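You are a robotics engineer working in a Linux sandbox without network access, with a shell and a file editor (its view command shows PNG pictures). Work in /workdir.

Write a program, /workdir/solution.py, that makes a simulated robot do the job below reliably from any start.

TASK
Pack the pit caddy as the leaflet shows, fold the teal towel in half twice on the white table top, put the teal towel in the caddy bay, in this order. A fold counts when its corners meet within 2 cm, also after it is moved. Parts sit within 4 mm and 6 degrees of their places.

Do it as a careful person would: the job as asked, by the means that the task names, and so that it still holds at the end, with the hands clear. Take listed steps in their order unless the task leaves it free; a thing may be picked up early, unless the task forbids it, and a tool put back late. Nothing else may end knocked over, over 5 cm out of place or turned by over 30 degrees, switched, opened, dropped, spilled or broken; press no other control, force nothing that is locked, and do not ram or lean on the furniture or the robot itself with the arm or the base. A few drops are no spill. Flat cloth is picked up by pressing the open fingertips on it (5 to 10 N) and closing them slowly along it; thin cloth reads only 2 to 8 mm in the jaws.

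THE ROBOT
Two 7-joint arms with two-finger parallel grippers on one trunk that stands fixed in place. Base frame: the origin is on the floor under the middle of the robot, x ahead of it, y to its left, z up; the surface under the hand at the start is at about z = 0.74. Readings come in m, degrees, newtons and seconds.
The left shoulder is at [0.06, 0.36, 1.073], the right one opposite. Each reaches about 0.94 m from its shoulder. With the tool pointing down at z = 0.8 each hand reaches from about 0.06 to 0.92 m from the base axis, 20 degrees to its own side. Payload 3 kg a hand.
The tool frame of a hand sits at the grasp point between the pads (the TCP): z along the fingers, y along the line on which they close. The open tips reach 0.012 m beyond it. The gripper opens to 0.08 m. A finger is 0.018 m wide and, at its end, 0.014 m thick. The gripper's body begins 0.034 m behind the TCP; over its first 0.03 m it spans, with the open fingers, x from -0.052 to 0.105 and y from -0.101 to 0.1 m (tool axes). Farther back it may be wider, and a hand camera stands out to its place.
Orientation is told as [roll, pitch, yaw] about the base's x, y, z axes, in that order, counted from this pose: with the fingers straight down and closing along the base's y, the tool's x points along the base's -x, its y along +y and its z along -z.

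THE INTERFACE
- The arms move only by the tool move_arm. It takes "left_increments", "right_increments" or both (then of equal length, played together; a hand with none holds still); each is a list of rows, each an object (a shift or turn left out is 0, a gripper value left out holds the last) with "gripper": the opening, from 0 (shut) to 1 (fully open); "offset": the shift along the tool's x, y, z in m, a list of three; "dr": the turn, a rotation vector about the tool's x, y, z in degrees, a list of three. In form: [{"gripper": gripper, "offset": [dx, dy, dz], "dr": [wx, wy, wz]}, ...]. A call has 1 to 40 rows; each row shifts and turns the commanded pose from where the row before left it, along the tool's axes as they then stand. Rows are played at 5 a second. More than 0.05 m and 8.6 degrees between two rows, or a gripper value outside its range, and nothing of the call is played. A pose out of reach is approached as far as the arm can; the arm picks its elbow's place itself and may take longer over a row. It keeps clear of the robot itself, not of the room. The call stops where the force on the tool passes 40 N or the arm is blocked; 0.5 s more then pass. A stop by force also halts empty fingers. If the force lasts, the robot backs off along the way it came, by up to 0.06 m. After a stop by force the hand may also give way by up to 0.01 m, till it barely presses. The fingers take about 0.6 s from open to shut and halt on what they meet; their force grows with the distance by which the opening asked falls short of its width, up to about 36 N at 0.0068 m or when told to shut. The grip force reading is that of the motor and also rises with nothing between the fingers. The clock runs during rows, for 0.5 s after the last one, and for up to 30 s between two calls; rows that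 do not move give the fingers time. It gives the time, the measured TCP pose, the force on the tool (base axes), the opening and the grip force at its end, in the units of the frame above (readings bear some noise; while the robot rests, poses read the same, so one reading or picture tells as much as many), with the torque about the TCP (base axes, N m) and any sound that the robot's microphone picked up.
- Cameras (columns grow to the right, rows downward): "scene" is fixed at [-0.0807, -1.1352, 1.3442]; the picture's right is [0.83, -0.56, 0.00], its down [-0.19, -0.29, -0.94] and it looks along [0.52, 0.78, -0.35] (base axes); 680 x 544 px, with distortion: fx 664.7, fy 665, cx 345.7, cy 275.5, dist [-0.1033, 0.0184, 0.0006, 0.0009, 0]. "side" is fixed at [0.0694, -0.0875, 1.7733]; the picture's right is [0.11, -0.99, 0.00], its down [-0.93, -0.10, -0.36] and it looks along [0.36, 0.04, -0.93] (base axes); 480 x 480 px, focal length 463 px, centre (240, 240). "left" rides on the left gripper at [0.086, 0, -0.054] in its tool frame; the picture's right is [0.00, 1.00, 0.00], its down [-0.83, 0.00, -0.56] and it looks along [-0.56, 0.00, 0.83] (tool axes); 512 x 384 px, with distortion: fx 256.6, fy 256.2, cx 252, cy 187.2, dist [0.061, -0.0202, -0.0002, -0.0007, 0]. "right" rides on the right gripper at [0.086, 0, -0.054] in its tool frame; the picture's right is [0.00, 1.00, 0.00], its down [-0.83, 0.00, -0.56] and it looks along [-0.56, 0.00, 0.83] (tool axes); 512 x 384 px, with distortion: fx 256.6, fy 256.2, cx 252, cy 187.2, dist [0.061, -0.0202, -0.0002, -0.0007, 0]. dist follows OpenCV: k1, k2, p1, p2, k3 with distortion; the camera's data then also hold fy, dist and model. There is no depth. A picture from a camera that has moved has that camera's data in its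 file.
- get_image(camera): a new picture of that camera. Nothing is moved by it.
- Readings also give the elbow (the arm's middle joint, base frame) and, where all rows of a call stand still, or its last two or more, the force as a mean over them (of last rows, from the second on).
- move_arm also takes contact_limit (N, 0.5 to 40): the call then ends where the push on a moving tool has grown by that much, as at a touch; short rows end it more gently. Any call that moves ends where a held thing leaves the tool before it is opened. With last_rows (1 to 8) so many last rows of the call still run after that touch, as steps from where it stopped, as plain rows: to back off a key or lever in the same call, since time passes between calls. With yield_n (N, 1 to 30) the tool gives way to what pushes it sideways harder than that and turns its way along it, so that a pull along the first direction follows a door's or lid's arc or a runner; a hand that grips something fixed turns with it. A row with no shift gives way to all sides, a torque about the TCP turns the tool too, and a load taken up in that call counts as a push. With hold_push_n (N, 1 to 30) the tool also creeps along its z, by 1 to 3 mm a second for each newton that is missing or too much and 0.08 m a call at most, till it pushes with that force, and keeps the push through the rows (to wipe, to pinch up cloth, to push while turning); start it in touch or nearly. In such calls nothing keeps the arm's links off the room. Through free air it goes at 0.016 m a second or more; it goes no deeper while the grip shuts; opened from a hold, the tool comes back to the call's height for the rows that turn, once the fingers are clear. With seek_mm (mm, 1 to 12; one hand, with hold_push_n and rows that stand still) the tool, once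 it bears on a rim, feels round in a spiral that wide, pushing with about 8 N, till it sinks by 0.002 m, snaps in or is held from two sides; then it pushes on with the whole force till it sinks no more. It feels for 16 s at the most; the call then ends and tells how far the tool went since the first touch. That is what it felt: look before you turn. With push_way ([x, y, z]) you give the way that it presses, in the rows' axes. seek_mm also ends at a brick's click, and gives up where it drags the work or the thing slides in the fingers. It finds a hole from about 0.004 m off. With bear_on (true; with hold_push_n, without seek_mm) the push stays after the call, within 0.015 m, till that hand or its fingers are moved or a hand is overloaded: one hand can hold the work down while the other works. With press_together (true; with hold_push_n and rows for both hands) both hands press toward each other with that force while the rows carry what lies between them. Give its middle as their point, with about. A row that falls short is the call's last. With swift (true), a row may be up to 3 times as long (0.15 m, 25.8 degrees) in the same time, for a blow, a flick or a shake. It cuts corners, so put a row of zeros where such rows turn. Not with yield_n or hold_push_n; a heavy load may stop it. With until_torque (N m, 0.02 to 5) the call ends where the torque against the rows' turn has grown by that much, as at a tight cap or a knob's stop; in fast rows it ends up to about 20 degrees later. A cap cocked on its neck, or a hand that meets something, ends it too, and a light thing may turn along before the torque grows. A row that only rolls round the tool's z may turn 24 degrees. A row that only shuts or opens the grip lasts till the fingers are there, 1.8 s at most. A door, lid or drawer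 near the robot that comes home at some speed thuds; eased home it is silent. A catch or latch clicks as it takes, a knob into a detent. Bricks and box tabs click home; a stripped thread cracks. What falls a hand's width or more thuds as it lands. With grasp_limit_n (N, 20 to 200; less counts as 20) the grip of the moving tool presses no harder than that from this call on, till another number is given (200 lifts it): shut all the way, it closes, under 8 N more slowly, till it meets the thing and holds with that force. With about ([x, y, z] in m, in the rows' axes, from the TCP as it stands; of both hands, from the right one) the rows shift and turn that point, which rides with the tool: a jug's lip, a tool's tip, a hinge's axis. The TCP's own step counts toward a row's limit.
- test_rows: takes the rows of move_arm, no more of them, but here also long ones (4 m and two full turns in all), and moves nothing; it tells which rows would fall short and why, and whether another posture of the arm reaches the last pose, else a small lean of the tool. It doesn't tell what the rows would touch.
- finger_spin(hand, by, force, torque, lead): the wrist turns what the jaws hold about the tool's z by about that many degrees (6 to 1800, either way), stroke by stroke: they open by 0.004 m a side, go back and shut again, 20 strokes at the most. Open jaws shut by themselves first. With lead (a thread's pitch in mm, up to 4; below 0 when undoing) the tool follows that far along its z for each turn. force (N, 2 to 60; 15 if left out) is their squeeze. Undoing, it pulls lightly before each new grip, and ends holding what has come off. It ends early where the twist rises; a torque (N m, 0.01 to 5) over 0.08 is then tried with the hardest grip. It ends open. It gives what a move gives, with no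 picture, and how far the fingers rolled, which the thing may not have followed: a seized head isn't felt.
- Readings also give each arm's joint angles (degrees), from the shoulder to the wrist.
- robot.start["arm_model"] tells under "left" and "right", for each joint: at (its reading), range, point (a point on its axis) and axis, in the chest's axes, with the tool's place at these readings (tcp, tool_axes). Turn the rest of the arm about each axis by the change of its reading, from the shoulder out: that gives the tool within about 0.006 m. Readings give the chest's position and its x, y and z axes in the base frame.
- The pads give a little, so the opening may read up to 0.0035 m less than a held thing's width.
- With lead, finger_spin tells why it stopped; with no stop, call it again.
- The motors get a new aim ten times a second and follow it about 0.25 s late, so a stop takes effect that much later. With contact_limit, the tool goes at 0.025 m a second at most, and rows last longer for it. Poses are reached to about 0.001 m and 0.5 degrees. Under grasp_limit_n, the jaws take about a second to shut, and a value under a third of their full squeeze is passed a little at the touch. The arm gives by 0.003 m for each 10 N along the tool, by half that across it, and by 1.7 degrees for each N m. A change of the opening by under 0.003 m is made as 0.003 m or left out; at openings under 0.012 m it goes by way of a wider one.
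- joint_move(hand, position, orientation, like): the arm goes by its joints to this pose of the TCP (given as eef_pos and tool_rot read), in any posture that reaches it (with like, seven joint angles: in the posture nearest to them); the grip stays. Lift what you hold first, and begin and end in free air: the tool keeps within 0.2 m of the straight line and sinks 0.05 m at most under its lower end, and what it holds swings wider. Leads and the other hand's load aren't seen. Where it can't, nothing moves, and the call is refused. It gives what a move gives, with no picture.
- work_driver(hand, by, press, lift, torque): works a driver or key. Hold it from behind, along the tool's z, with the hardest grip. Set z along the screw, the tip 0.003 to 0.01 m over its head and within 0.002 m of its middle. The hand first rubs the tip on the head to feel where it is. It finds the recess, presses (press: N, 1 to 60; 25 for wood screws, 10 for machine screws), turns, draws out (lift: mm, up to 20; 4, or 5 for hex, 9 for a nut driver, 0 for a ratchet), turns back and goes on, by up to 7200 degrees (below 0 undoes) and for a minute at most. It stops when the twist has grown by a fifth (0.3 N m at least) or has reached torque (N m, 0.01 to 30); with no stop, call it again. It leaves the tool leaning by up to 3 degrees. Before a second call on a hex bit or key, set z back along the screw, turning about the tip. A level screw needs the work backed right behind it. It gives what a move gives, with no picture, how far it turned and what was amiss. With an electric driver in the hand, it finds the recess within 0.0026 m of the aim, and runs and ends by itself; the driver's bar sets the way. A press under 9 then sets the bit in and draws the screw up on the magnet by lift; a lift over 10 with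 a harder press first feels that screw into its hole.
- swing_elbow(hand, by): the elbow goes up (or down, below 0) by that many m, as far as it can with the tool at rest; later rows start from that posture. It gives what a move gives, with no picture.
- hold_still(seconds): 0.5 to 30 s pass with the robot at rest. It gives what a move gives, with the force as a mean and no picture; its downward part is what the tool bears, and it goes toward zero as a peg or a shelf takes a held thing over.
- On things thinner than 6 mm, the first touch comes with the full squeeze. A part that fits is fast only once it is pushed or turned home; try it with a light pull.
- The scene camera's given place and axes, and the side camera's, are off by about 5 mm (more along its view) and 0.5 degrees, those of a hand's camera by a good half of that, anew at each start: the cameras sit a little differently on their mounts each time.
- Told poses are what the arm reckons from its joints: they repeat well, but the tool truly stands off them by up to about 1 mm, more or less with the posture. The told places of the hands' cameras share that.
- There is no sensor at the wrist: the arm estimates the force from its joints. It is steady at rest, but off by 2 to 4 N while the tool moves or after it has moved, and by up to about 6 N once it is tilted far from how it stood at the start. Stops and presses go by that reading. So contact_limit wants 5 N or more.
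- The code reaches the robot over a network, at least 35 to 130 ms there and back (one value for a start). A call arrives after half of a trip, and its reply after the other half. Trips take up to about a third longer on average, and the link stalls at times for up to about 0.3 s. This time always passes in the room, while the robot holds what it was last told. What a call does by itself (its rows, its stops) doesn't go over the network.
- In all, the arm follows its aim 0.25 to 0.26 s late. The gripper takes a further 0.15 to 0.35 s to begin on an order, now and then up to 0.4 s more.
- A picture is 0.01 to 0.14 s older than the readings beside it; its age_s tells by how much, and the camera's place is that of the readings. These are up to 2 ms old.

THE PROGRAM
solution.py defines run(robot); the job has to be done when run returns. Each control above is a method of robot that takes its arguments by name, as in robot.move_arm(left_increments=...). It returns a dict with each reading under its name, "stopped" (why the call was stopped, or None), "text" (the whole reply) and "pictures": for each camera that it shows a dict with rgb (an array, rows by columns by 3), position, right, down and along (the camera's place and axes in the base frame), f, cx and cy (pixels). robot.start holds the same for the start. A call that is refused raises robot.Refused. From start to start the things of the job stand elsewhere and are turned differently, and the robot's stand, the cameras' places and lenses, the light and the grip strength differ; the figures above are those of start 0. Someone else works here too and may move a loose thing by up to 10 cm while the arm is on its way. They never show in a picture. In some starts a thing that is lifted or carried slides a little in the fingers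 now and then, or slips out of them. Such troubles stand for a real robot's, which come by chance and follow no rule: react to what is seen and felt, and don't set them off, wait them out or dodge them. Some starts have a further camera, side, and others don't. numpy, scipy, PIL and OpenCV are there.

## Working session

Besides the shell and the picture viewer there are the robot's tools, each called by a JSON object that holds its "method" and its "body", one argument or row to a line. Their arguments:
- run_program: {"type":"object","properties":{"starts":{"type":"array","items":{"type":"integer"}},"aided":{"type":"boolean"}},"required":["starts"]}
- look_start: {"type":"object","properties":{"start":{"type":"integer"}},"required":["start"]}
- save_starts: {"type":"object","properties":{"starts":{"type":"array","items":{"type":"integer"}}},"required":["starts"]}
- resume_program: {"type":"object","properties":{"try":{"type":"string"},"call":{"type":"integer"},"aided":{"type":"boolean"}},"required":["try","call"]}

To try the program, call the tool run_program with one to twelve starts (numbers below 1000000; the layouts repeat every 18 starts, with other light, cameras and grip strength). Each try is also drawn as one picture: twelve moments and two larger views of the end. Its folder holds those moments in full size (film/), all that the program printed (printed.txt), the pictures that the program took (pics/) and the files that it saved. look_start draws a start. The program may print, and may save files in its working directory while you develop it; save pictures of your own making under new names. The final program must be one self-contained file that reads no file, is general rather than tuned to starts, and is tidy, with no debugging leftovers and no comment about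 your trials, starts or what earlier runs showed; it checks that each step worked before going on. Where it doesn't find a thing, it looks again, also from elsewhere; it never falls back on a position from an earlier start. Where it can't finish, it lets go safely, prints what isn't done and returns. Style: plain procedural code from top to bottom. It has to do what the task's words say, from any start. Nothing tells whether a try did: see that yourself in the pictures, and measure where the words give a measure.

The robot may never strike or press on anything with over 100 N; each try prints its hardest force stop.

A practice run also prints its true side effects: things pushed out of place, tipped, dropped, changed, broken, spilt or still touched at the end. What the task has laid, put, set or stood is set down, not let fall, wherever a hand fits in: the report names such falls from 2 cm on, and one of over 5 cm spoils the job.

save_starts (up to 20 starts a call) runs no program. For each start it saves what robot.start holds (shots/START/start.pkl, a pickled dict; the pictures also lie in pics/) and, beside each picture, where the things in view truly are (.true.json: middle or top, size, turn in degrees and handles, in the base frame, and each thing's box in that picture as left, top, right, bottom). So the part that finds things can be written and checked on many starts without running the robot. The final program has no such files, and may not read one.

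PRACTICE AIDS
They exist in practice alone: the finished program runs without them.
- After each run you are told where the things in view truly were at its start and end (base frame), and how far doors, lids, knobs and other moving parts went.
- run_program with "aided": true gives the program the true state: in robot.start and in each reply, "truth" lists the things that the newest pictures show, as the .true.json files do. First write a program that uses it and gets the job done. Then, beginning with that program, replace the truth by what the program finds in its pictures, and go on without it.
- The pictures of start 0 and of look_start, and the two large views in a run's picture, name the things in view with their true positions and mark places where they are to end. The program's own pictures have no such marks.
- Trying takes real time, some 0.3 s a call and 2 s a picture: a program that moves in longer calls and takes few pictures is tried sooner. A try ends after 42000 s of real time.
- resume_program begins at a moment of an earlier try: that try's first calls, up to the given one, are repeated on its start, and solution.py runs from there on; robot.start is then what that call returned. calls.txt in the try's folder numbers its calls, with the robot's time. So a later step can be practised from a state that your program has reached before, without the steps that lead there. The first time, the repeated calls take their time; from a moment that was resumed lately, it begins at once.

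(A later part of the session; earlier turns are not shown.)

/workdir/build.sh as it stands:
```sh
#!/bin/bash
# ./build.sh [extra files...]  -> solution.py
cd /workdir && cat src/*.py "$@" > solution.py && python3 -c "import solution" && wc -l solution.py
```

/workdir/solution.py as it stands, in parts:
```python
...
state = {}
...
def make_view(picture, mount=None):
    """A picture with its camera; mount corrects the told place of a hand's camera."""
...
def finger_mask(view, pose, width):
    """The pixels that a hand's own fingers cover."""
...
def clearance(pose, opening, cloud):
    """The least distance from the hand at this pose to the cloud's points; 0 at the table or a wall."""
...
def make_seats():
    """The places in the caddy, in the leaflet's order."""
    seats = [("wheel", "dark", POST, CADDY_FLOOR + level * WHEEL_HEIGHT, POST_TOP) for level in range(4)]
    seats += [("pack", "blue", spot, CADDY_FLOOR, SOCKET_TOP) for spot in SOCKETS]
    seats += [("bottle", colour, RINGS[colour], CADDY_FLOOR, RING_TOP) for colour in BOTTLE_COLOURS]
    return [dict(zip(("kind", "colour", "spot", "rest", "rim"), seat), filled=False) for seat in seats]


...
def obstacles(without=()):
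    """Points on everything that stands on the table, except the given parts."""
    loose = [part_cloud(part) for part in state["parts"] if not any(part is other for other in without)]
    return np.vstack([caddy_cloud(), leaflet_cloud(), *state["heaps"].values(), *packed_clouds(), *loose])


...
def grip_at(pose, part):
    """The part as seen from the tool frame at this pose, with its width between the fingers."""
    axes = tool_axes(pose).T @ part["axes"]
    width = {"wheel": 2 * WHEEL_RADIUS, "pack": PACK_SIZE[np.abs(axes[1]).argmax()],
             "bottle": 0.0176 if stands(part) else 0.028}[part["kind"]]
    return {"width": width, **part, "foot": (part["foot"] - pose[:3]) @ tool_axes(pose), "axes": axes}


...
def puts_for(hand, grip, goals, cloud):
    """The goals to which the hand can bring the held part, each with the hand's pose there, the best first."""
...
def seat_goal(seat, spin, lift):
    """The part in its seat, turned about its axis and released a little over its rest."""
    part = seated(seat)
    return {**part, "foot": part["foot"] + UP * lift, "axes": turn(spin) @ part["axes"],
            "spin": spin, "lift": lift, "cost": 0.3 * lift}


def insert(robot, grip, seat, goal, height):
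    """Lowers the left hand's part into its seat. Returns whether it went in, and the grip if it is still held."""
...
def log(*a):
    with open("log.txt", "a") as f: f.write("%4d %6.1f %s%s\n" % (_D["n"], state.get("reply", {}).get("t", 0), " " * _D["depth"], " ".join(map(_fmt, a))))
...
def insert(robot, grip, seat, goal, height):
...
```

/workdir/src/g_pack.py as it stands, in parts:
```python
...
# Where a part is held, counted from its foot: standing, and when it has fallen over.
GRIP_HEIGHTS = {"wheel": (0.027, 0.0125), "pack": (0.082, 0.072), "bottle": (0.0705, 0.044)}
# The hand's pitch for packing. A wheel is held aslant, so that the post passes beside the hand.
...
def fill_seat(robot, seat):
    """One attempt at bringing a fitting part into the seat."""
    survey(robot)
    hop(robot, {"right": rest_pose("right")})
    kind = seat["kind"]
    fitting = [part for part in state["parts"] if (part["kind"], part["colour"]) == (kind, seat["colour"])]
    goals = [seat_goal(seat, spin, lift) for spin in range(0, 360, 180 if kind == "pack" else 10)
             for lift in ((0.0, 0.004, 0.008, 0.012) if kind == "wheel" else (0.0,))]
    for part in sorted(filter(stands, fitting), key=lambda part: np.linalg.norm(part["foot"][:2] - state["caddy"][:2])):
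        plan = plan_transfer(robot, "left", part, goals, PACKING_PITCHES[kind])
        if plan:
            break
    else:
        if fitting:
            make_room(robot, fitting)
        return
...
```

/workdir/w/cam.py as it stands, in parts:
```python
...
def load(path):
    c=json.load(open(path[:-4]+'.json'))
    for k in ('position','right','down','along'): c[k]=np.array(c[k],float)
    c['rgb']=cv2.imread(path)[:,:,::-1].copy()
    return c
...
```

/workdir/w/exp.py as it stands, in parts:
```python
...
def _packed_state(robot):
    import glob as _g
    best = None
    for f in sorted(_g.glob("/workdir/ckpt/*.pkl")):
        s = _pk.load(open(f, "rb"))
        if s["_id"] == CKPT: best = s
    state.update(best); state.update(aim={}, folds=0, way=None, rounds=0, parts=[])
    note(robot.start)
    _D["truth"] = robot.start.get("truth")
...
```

```bash
cd /workdir && cat > w/t9.py <<'EOF'
import re,glob,collections, numpy as np
R=collections.defaultdict(list)
for fn in sorted(glob.glob('runs/00[89]_*/log.txt')+glob.glob('runs/054_*/log.txt')):
    for l in open(fn):
        m=re.findall(r'<\w+ (\w+) \[([^\]]*)\]',l)
        if 'check_grip' in l and len(m)==2:
            a,b=[np.array(x[1].split(),float) for x in m]; d=np.linalg.norm(a-b)
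            if d>2.5: R[m[0][0]].append((fn[5:-8].replace('_start','/'),round(d,1)))
for k,v in R.items(): print(k,v)
EOF
python3 w/t9.py; grep -h "STOP.*touch\|move None" runs/009_start0/log.txt | head -12 | cut -c1-140; cat > w/t9.py <<'EOF'
import sys; sys.path.insert(0,'/workdir')
import pickle, numpy as np, warnings; warnings.simplefilter('ignore')
import solution as S
from solution import *
S.log=lambda *a: None
st=pickle.load(open('runs/009_start0/state.pkl','rb')); state.update(st); state['parts']=[]; state['seats']=make_seats()
part={'kind':'wheel','colour':'dark','foot':np.array([.45,-.1,.74]),'axes':np.eye(3)}
for level in (0,1):
  for s in state['seats'][:level]: s['filled']=True
  cloud=obstacles(); seat=state['seats'][level]
  for h in (.027,.024,.022,.02,.018):
    for pitch in (28,32,35,38,42):
        g=np.array([.45,-.1,.74+h,0,pitch,0]); grip=grip_at(g,part)
        goals=[seat_goal(seat,spin,lift) for spin in range(0,360,10) for lift in (0,.004,.008,.012,.016)]
        ps=puts_for('left',grip,goals,cloud)
        print(level,h,pitch,'pick %.4f'%clearance(g,.076,cloud),[(p[0]['lift'],round(p[1][5]),round(clearance(p[1],.064,cloud),4)) for p in ps[:3]], min([p[0]['lift'] for p in ps],default=None))
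EOF
python3 w/t9.py
```

```text
wheel [('008/3', np.float64(3.8)), ('008/3', np.float64(4.4)), ('008/3', np.float64(2.6)), ('008/4', np.float64(4.8)), ('008/4', np.float64(2.6)), ('008/4', np.float64(5.1)), ('008/4', np.float64(2.5)), ('009/15', np.float64(6.9)), ('009/2', np.float64(3.4)), ('009/3', np.float64(4.5)), ('009/4', np.float64(3.2)), ('054/12', np.float64(5.9)), ('054/13', np.float64(3.8)), ('054/13', np.float64(3.3)), ('054/17', np.float64(6.1)), ('054/17', np.float64(3.1)), ('054/17', np.float64(3.8)), ('054/17', np.float64(3.2)), ('054/5', np.float64(4.3)), ('054/5', np.float64(2.7))]
bottle [('009/0', np.float64(3.1)), ('009/1', np.float64(3.1)), ('009/15', np.float64(4.3)), ('009/15', np.float64(5.8)), ('009/2', np.float64(4.2)), ('009/2', np.float64(4.4)), ('009/2', np.float64(6.9)), ('009/2', np.float64(3.6)), ('009/4', np.float64(3.8)), ('009/4', np.float64(3.3)), ('009/4', np.float64(4.0)), ('009/4', np.float64(2.7)), ('054/13', np.float64(3.5)), ('054/7', np.float64(4.2)), ('054/7', np.float64(2.5)), ('054/7', np.float64(3.2)), ('054/9', np.float64(3.0))]
pack [('054/12', np.float64(2.7)), ('054/6', np.float64(2.6))]
  17   16.4   move None [] [l, [ 0.3832 -0.0101  0.7679], [ 0.3 -2.8 -0.6], 0.0762]
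  27   27.5   move None [] [l, [0.5542 0.2671 0.778 ], [ 2.4 -1.  -0.4], 0.0563]
  41   51.0   move None [] [l, [ 0.6147 -0.0216  0.7665], [ 0.2 -2.2  1.1], 0.0762]
  51   66.1   STOP stopped in row 3 (left hand): touch [] [l, [0.5546 0.2676 0.7953], [ 0.6 -2.6 -0.4], 0.0573]
  74  107.0   move None [] [l, [ 0.5752 -0.0489  0.7662], [ 0.6 -2.4  0. ], 0.0762]
  84  122.8   STOP stopped in row 2 (left hand): touch [] [l, [0.555  0.2684 0.8201], [ 0.3 -1.9 -1. ], 0.0566]
  98  139.9   move None [] [l, [ 0.402  -0.1039  0.7663], [-0.4 -2.2 -2. ], 0.0758]
 108  151.8   STOP stopped in row 2 (left hand): touch [] [l, [0.5551 0.2686 0.8452], [-1.1 -3.3 -0.5], 0.0563]
 122  170.5   move None [] [l, [ 0.6293 -0.112   0.822 ], [ 0.9 -1.3  0.1], 0.0659]
 132  183.4   STOP stopped in row 1 (left hand): touch [] [l, [0.5544 0.1662 0.8259], [ 0.7 -2.9 -1.9], 0.047]
 146  201.7   move None [] [l, [ 0.522  -0.2236  0.8226], [ 0.8 -1.   0. ], 0.0659]
 156  216.2   STOP stopped in row 1 (left hand): touch [] [l, [0.5551 0.1235 0.8267], [ 1.1 -3.1 -0.5], 0.047]
0 0.027 28 pick 0.0300 [] None
0 0.027 32 pick 0.0300 [(0.016, -50, 0.0014), (0.016, -60, 0.0015), (0.016, -70, 0.0014)] 0.016
0 0.027 35 pick 0.0300 [(0.004, -90, 0.0014), (0.008, -70, 0.0015), (0.008, -80, 0.0013)] 0.004
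0 0.027 38 pick 0.0300 [(0.008, -90, 0.0028), (0.016, -60, 0.0039), (0.012, -90, 0.0028)] 0.008
0 0.027 42 pick 0.0300 [(0.008, -90, 0.0028), (0.016, -60, 0.005), (0.012, -70, 0.0029)] 0.008
0 0.024 28 pick 0.0300 [] None
0 0.024 32 pick 0.0300 [(0.012, -70, 0.0012), (0.012, -110, 0.0012), (0.012, -120, 0.0013)] 0.012
0 0.024 35 pick 0.0300 [(0.008, -90, 0.0021), (0.008, -80, 0.0013), (0.008, -100, 0.0012)] 0.008
0 0.024 38 pick 0.0300 [(0.008, -90, 0.0016), (0.012, -90, 0.0028), (0.016, -70, 0.0029)] 0.008
0 0.024 42 pick 0.0300 [(0.012, -90, 0.0028), (0.016, -60, 0.0028), (0.016, -70, 0.0029)] 0.012
0 0.022 28 pick 0.0300 [] None
0 0.022 32 pick 0.0300 [] None
0 0.022 35 pick 0.0300 [(0.012, -70, 0.0013), (0.016, -90, 0.0026), (0.012, -110, 0.0013)] 0.012
0 0.022 38 pick 0.0300 [(0.012, -90, 0.0028), (0.012, -70, 0.0013), (0.016, -90, 0.0028)] 0.012
0 0.022 42 pick 0.0300 [(0.012, -90, 0.0022), (0.016, -90, 0.0028), (0.012, -80, 0.0013)] 0.012
0 0.02 28 pick 0.0300 [] None
0 0.02 32 pick 0.0300 [(0.016, -70, 0.0012), (0.016, -110, 0.0012), (0.016, -120, 0.0013)] 0.016
0 0.02 35 pick 0.0300 [(0.012, -90, 0.0021), (0.012, -80, 0.0013), (0.012, -100, 0.0012)] 0.012
0 0.02 38 pick 0.0300 [(0.012, -90, 0.0016), (0.016, -90, 0.0028), (0.016, -80, 0.0013)] 0.012
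0 0.02 42 pick 0.0300 [(0.016, -90, 0.0028), (0.016, -80, 0.0013), (0.016, -120, 0.0014)] 0.016
0 0.018 28 pick 0.0300 [] None
0 0.018 32 pick 0.0300 [] None
0 0.018 35 pick 0.0300 [(0.016, -70, 0.0013), (0.016, -110, 0.0013), (0.016, -120, 0.0014)] 0.016
0 0.018 38 pick 0.0300 [(0.016, -90, 0.0028), (0.016, -70, 0.0013), (0.016, -80, 0.0014)] 0.016
0 0.018 42 pick 0.0300 [(0.016, -90, 0.0022), (0.016, -80, 0.0013), (0.016, -120, 0.0015)] 0.016
1 0.027 28 pick 0.0300 [] None
1 0.027 32 pick 0.0300 [(0.012, 0, 0.0012), (0.012, -10, 0.0012), (0.012, 10, 0.0012)] 0.012
1 0.027 35 pick 0.0300 [(0, 0, 0.0023), (0, -10, 0.0023), (0, 10, 0.0023)] 0
1 0.027 38 pick 0.0300 [(0, 0, 0.0038), (0, 10, 0.0037), (0, -40, 0.0043)] 0
1 0.027 42 pick 0.0300 [(0, 0, 0.0034), (0, -40, 0.004), (0, 10, 0.0034)] 0
1 0.024 28 pick 0.0300 [] None
1 0.024 32 pick 0.0300 [(0.008, 0, 0.0014), (0.008, -10, 0.0014), (0.008, 10, 0.0014)] 0.008
1 0.024 35 pick 0.0300 [(0, 0, 0.0017), (0, 10, 0.0017), (0, -40, 0.0021)] 0
1 0.024 38 pick 0.0300 [(0, -50, 0.0038), (0, -60, 0.0036), (0.004, 0, 0.0036)] 0
1 0.024 42 pick 0.0300 [(0, -50, 0.0041), (0, -60, 0.0062), (0.004, 0, 0.0044)] 0
1 0.022 28 pick 0.0300 [] None
1 0.022 32 pick 0.0300 [(0.004, -40, 0.0014), (0.004, 40, 0.0014), (0.004, -50, 0.0014)] 0.004
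1 0.022 35 pick 0.0300 [(0.004, 0, 0.0029), (0.004, -10, 0.0029), (0.004, 10, 0.0029)] 0
1 0.022 38 pick 0.0300 [(0, -60, 0.0036), (0, -50, 0.0031), (0, -70, 0.0034)] 0
1 0.022 42 pick 0.0300 [(0, -60, 0.0063), (0, -70, 0.0053), (0, -110, 0.0051)] 0
1 0.02 28 pick 0.0300 [] None
1 0.02 32 pick 0.0300 [(0.012, 0, 0.0014), (0.012, -10, 0.0014), (0.012, 10, 0.0014)] 0.012
1 0.02 35 pick 0.0300 [(0, -60, 0.0027), (0, -70, 0.0026), (0, -80, 0.0025)] 0
1 0.02 38 pick 0.0300 [(0, -60, 0.0045), (0, -70, 0.0042), (0, -110, 0.004)] 0
1 0.02 42 pick 0.0300 [(0, -60, 0.0055), (0, -70, 0.0042), (0.004, -50, 0.0041)] 0
1 0.018 28 pick 0.0300 [] None
1 0.018 32 pick 0.0300 [(0, -50, 0.0014), (0, -60, 0.0015), (0, -70, 0.0014)] 0
1 0.018 35 pick 0.0300 [(0, -60, 0.0025), (0, -70, 0.0024), (0, -80, 0.0024)] 0
1 0.018 38 pick 0.0300 [(0, -60, 0.0039), (0, -70, 0.0033), (0, -120, 0.0039)] 0
1 0.018 42 pick 0.0300 [(0, -60, 0.0041), (0, -70, 0.0033), (0.004, -60, 0.0063)] 0
```

```bash
cd /workdir && sed -i 's/GRIP_HEIGHTS = {"wheel": (0.027, 0.0125),/GRIP_HEIGHTS = {"wheel": (0.021, 0.0125),/; s/for lift in ((0.0, 0.004, 0.008, 0.012) if kind == "wheel"/for lift in ((0.0, 0.004, 0.008, 0.012, 0.015) if kind == "wheel"/' src/g_pack.py; for s in 5 10 12 17; do echo "== $s"; grep -v "set_jaws\|likeness\|refit_caddy\|move None\|SWING" runs/054_start$s/log.txt | tail -22 | head -16 | sed -E 's/ +/ /g' | cut -c1-200; done
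```

```text
== 5
 216 311.5 fill_seat -> None cpu2.6
 216 311.5 > fill_seat seat(blue pack 0.004)
 218 315.9 survey -> None 1 [<blue pack [639.5 -17.1 752.5] z[43.5 37.2] y41 s0.97>, <purple bottle [ 409.9 -148.9 740. ] z[0. 0.] y-0 s0.65>, <green bottle [384.6 -91.7 740. ] z[0. 0.] y-0 s0.42>, <y
 219 318.1 > shift <blue pack [639.5 -17.1 752.5] z[43.5 37.2] y41 s0.97> 0
 219 318.1 shift -> False cpu1.1
 219 318.1 fill_seat -> None cpu2.1
 219 318.1 > fill_seat seat(blue pack 0.004)
 221 320.1 survey -> None 1 [<blue pack [639.2 -17. 752.5] z[43.6 37.2] y40 s0.99>, <purple bottle [ 409.3 -149.1 740. ] z[0. 0.] y0 s0.64>, <green bottle [384.3 -91.9 740. ] z[0. 0.] y0 s0.33>, <yell
 222 322.4 > shift <blue pack [639.2 -17. 752.5] z[43.6 37.2] y40 s0.99> 0
 222 322.4 shift -> False cpu1.3
 222 322.4 fill_seat -> None cpu2.4
 222 322.4 > fill_seat seat(blue pack 0.004)
 224 324.6 survey -> None 1 [<blue pack [639.2 -17.1 752.5] z[43.5 37.2] y41 s0.99>, <purple bottle [ 409.3 -149.1 740. ] z[0. 0.] y0 s0.65>, <green bottle [384.3 -91.7 740. ] z[0. 0.] y0 s0.39>, <yel
 225 326.9 > shift <blue pack [639.2 -17.1 752.5] z[43.5 37.2] y41 s0.99> 0
 225 326.9 shift -> False cpu1.3
 225 326.9 fill_seat -> None cpu2.5
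== 10
 326 433.4 in_reach -> True 
 326 433.4 plan_transfer -> [[ 0.3608 -0.2453 0.758 0. 0. -107.172 ], <blue pack [325.4 -30.4 752.5] z[ 54.7 -16.9] y-17 s0.40>, 0.151] 
 326 433.4 > pick_up left <blue pack [ 382.1 -176.5 752.5] z[-16.9 -54.7] y-107 s0.40> [ 0.3608 -0.2453 0.758 0. 0. -107.172 ] 0.151
 328 439.2 pick_up -> None 
 328 439.2 shift -> True cpu1.3
 328 439.2 fill_seat -> None cpu2.2
 328 439.2 > fill_seat seat(blue pack 0.004)
 330 443.6 survey -> None 1 [<blue pack [ 382.3 -175. 752.5] z[-16.7 -54.8] y-107 s0.39>, <purple bottle [598.1 38.9 740. ] z[0. 0.] y0 s0.65>, <green bottle [487.3 151.9 740. ] z[0. 0.] y-0 s0.64>, <
 331 445.6 > shift <blue pack [ 382.3 -175. 752.5] z[-16.7 -54.8] y-107 s0.39> 0
 333 446.7 in_reach -> True 
 333 446.7 plan_transfer -> None 
 335 450.2 in_reach -> True 
 336 450.2 in_reach -> True 
 336 450.2 plan_transfer -> None 
 338 452.2 in_reach -> True 
 339 452.2 in_reach -> True 
== 12
 399 527.9 fill_seat -> None cpu2.5
 399 527.9 > fill_seat seat(green bottle 0.004)
 401 530.2 survey -> None 1 [<green bottle [647. 194.8 754. ] z[-46.9 -32.9] y-145 s0.67>, <yellow bottle [ 450.2 -128.2 754. ] z[57.2 -3. ] y-3 s0.98>, <red bottle [ 299.7 -158.2 740. ] z[0. 0.] y0 s
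 402 531.8 > shift <green bottle [647. 194.8 754. ] z[-46.9 -32.9] y-145 s0.67> 0.02
 404 534.5 in_reach -> True 
 405 534.5 in_reach -> True 
 405 534.5 plan_transfer -> [[ 0.611 0.1695 0.758 0. 20. -164.9004], <green bottle [301. -29.1 754. ] z[57.1 5.1] y5 s0.67>, 0.151] 
 405 534.5 > pick_up left <green bottle [647. 194.8 754. ] z[-46.9 -32.9] y-145 s0.67> [ 0.611 0.1695 0.758 0. 20. -164.9004] 0.151
 407 540.9 pick_up -> None 
 407 540.9 shift -> True cpu2.0
 407 540.9 fill_seat -> None cpu2.5
 407 540.9 > fill_seat seat(green bottle 0.004)
 409 546.8 survey -> None 1 [<green bottle [653.6 184.1 754. ] z[-52.5 -22.9] y-156 s0.53>, <yellow bottle [ 450. -127.7 754. ] z[57.2 -3.2] y-3 s0.94>, <red bottle [ 299.6 -157.4 740. ] z[0. 0.] y0 s
 410 548.2 > shift <green bottle [653.6 184.1 754. ] z[-52.5 -22.9] y-156 s0.53> 0.02
 412 551.0 in_reach -> True 
 413 551.0 in_reach -> True 
== 17
 248 346.6 fill_seat -> None cpu2.2
 248 346.6 > fill_seat seat(blue pack 0.004)
 250 348.8 survey -> None 1 [<blue pack [578. 3.2 752.5] z[-57.2 -3.8] y-176 s0.99>, <purple bottle [367.9 -39. 740. ] z[0. 0.] y0 s0.64>, <green bottle [ 427.4 -145.8 740. ] z[0. 0.] y0 s0.42>, <yell
 251 351.1 > shift <blue pack [578. 3.2 752.5] z[-57.2 -3.8] y-176 s0.99> 0
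 251 351.1 shift -> False cpu1.2
 251 351.1 fill_seat -> None cpu2.2
 251 351.1 > fill_seat seat(blue pack 0.004)
 253 353.3 survey -> None 1 [<blue pack [578. 3.4 752.5] z[-57.2 -3.9] y-176 s0.99>, <purple bottle [367.9 -39. 740. ] z[0. 0.] y-0 s0.64>, <green bottle [ 427.3 -145.7 740. ] z[0. 0.] y0 s0.38>, <yel
 254 355.4 > shift <blue pack [578. 3.4 752.5] z[-57.2 -3.9] y-176 s0.99> 0
 254 355.4 shift -> False cpu1.1
 254 355.4 fill_seat -> None cpu2.1
 254 355.4 > fill_seat seat(blue pack 0.004)
 256 357.6 survey -> None 1 [<blue pack [578. 3.3 752.5] z[-57.2 -3.9] y-176 s0.99>, <purple bottle [367.9 -38.9 740. ] z[0. 0.] y0 s0.64>, <green bottle [ 427.3 -145.6 740. ] z[0. 0.] y-0 s0.35>, <ye
 257 359.8 > shift <blue pack [578. 3.3 752.5] z[-57.2 -3.9] y-176 s0.99> 0
 257 359.8 shift -> False cpu1.0
 257 359.8 fill_seat -> None cpu2.0
```

```bash
cd /workdir && cat > w/lk.py <<'EOF'
import sys; sys.path.insert(0,'/workdir')
import pickle, numpy as np, cv2
import solution as S
S.log=lambda *a: None
def looks(run):
    f=open('/workdir/runs/%s/looks.pkl'%run,'rb'); out=[]
    while True:
        try: out.append(pickle.load(f))
        except EOFError: return out
def view(L):
    v=S.make_view({**L['pic'],'rgb':cv2.imdecode(L['png'],1)},L['mount']); v['pose']=L['pose']; v['hidden']=S.finger_mask(v,L['pose'],L['width']); return v
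def sheet(items,cols,out='/workdir/w/a.png',scale=1):
    ims=[]
    for t,im in items:
        im=cv2.resize(np.ascontiguousarray(im),None,fx=scale,fy=scale,interpolation=cv2.INTER_AREA); cv2.putText(im,t,(4,16),0,.5,(0,255,255),1); ims.append(im)
    while len(ims)%cols: ims.append(ims[0]*0)
    cv2.imwrite(out,np.vstack([np.hstack(ims[i:i+cols]) for i in range(0,len(ims),cols)]))
def bgr(L): return cv2.imdecode(L['png'],1)[:,:,::-1]
EOF
python3 - <<'EOF'
import sys; sys.path.insert(0,'/workdir/w')
from lk import *
it=[]
for s,n in ((5,218),(10,330),(10,328),(12,401),(12,407),(17,250),(8,340),(11,240),(14,290),(16,180)):
    Ls=looks('054_start%d'%s); L=min([l for l in Ls if s in(5,10,12,17) or abs(l['pose'][4]-30)<1],key=lambda l:abs(l['n']-n)); it.append(('%d/%d'%(s,L['n']),bgr(L)))
sheet(it,4,scale=.9)
EOF
```

```text
(no output)
```

View /workdir/w/a.png

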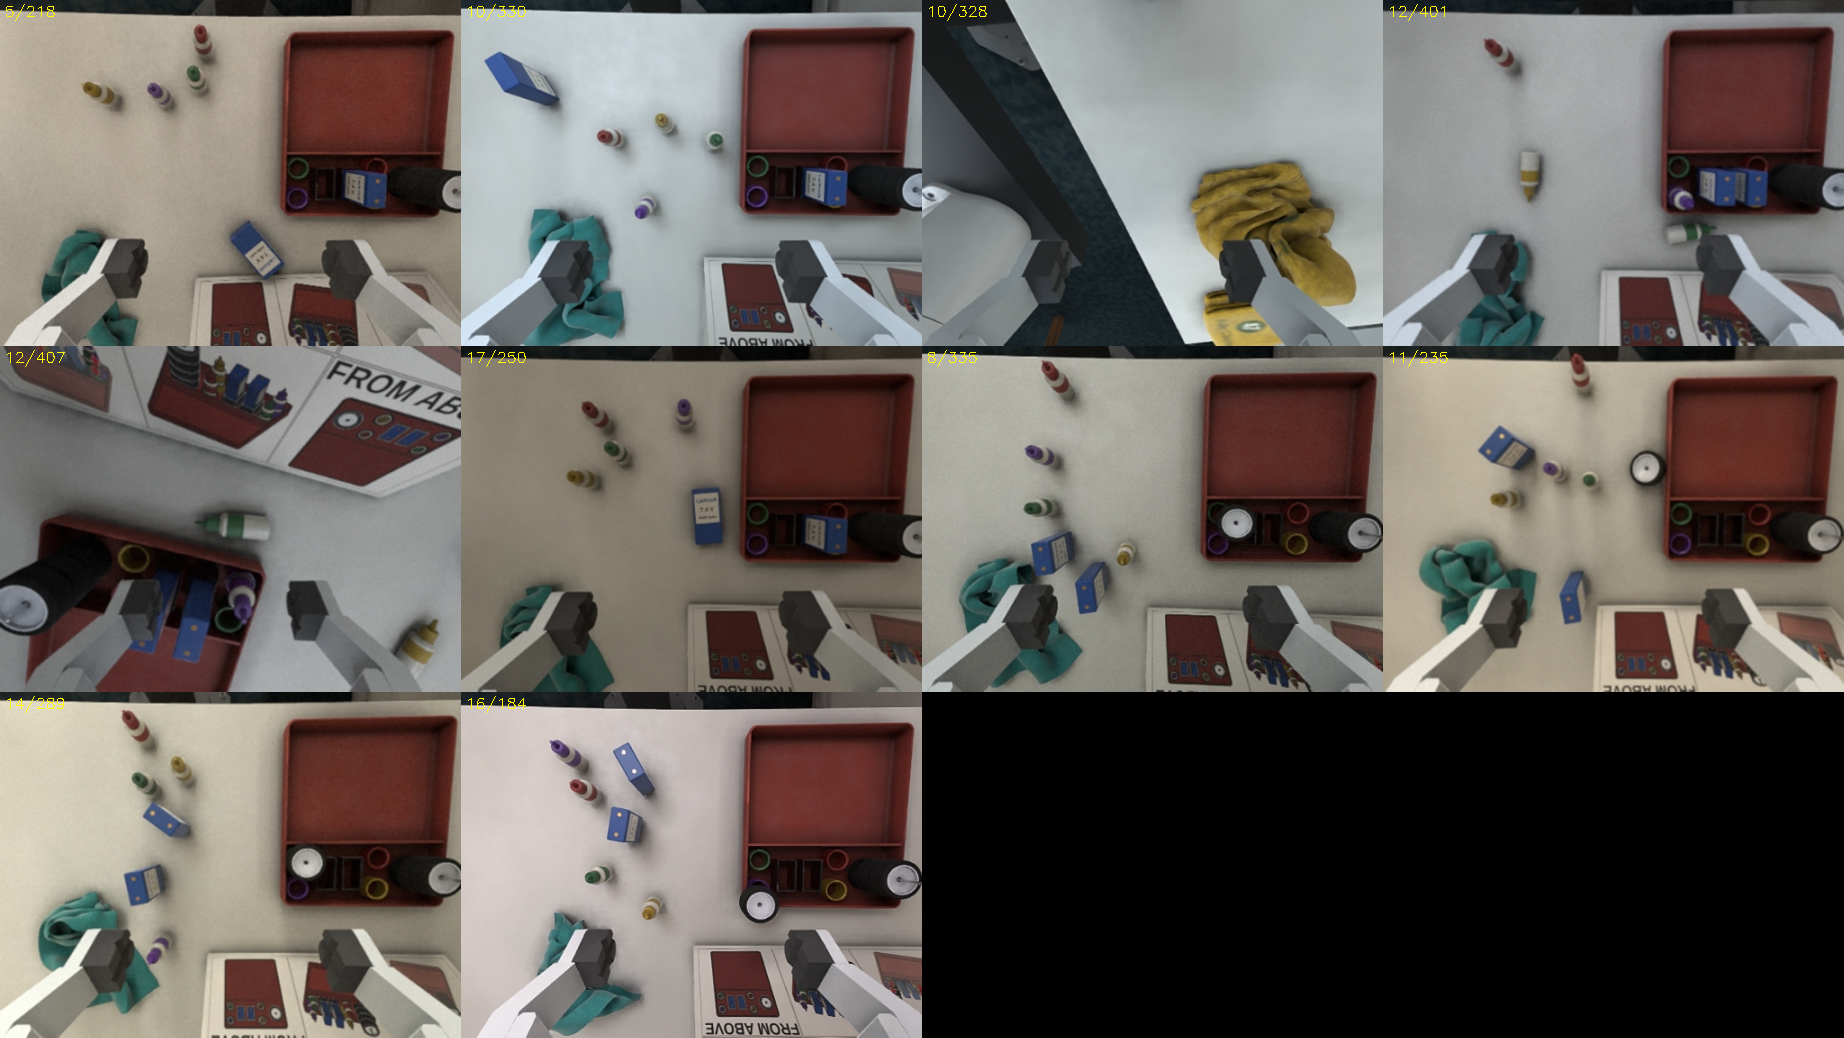

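```bash
cd /workdir
cat > w/e3.py <<'EOF'

# ---- batch: fewer rounds
_ft = pack_towel
def pack_towel(robot):
    state["rounds"] = 18; log("PACKED")
    _ft(robot); log("DONE")
EOF
./build.sh w/dev.py w/e3.py
```

```text
2174 solution.py
```

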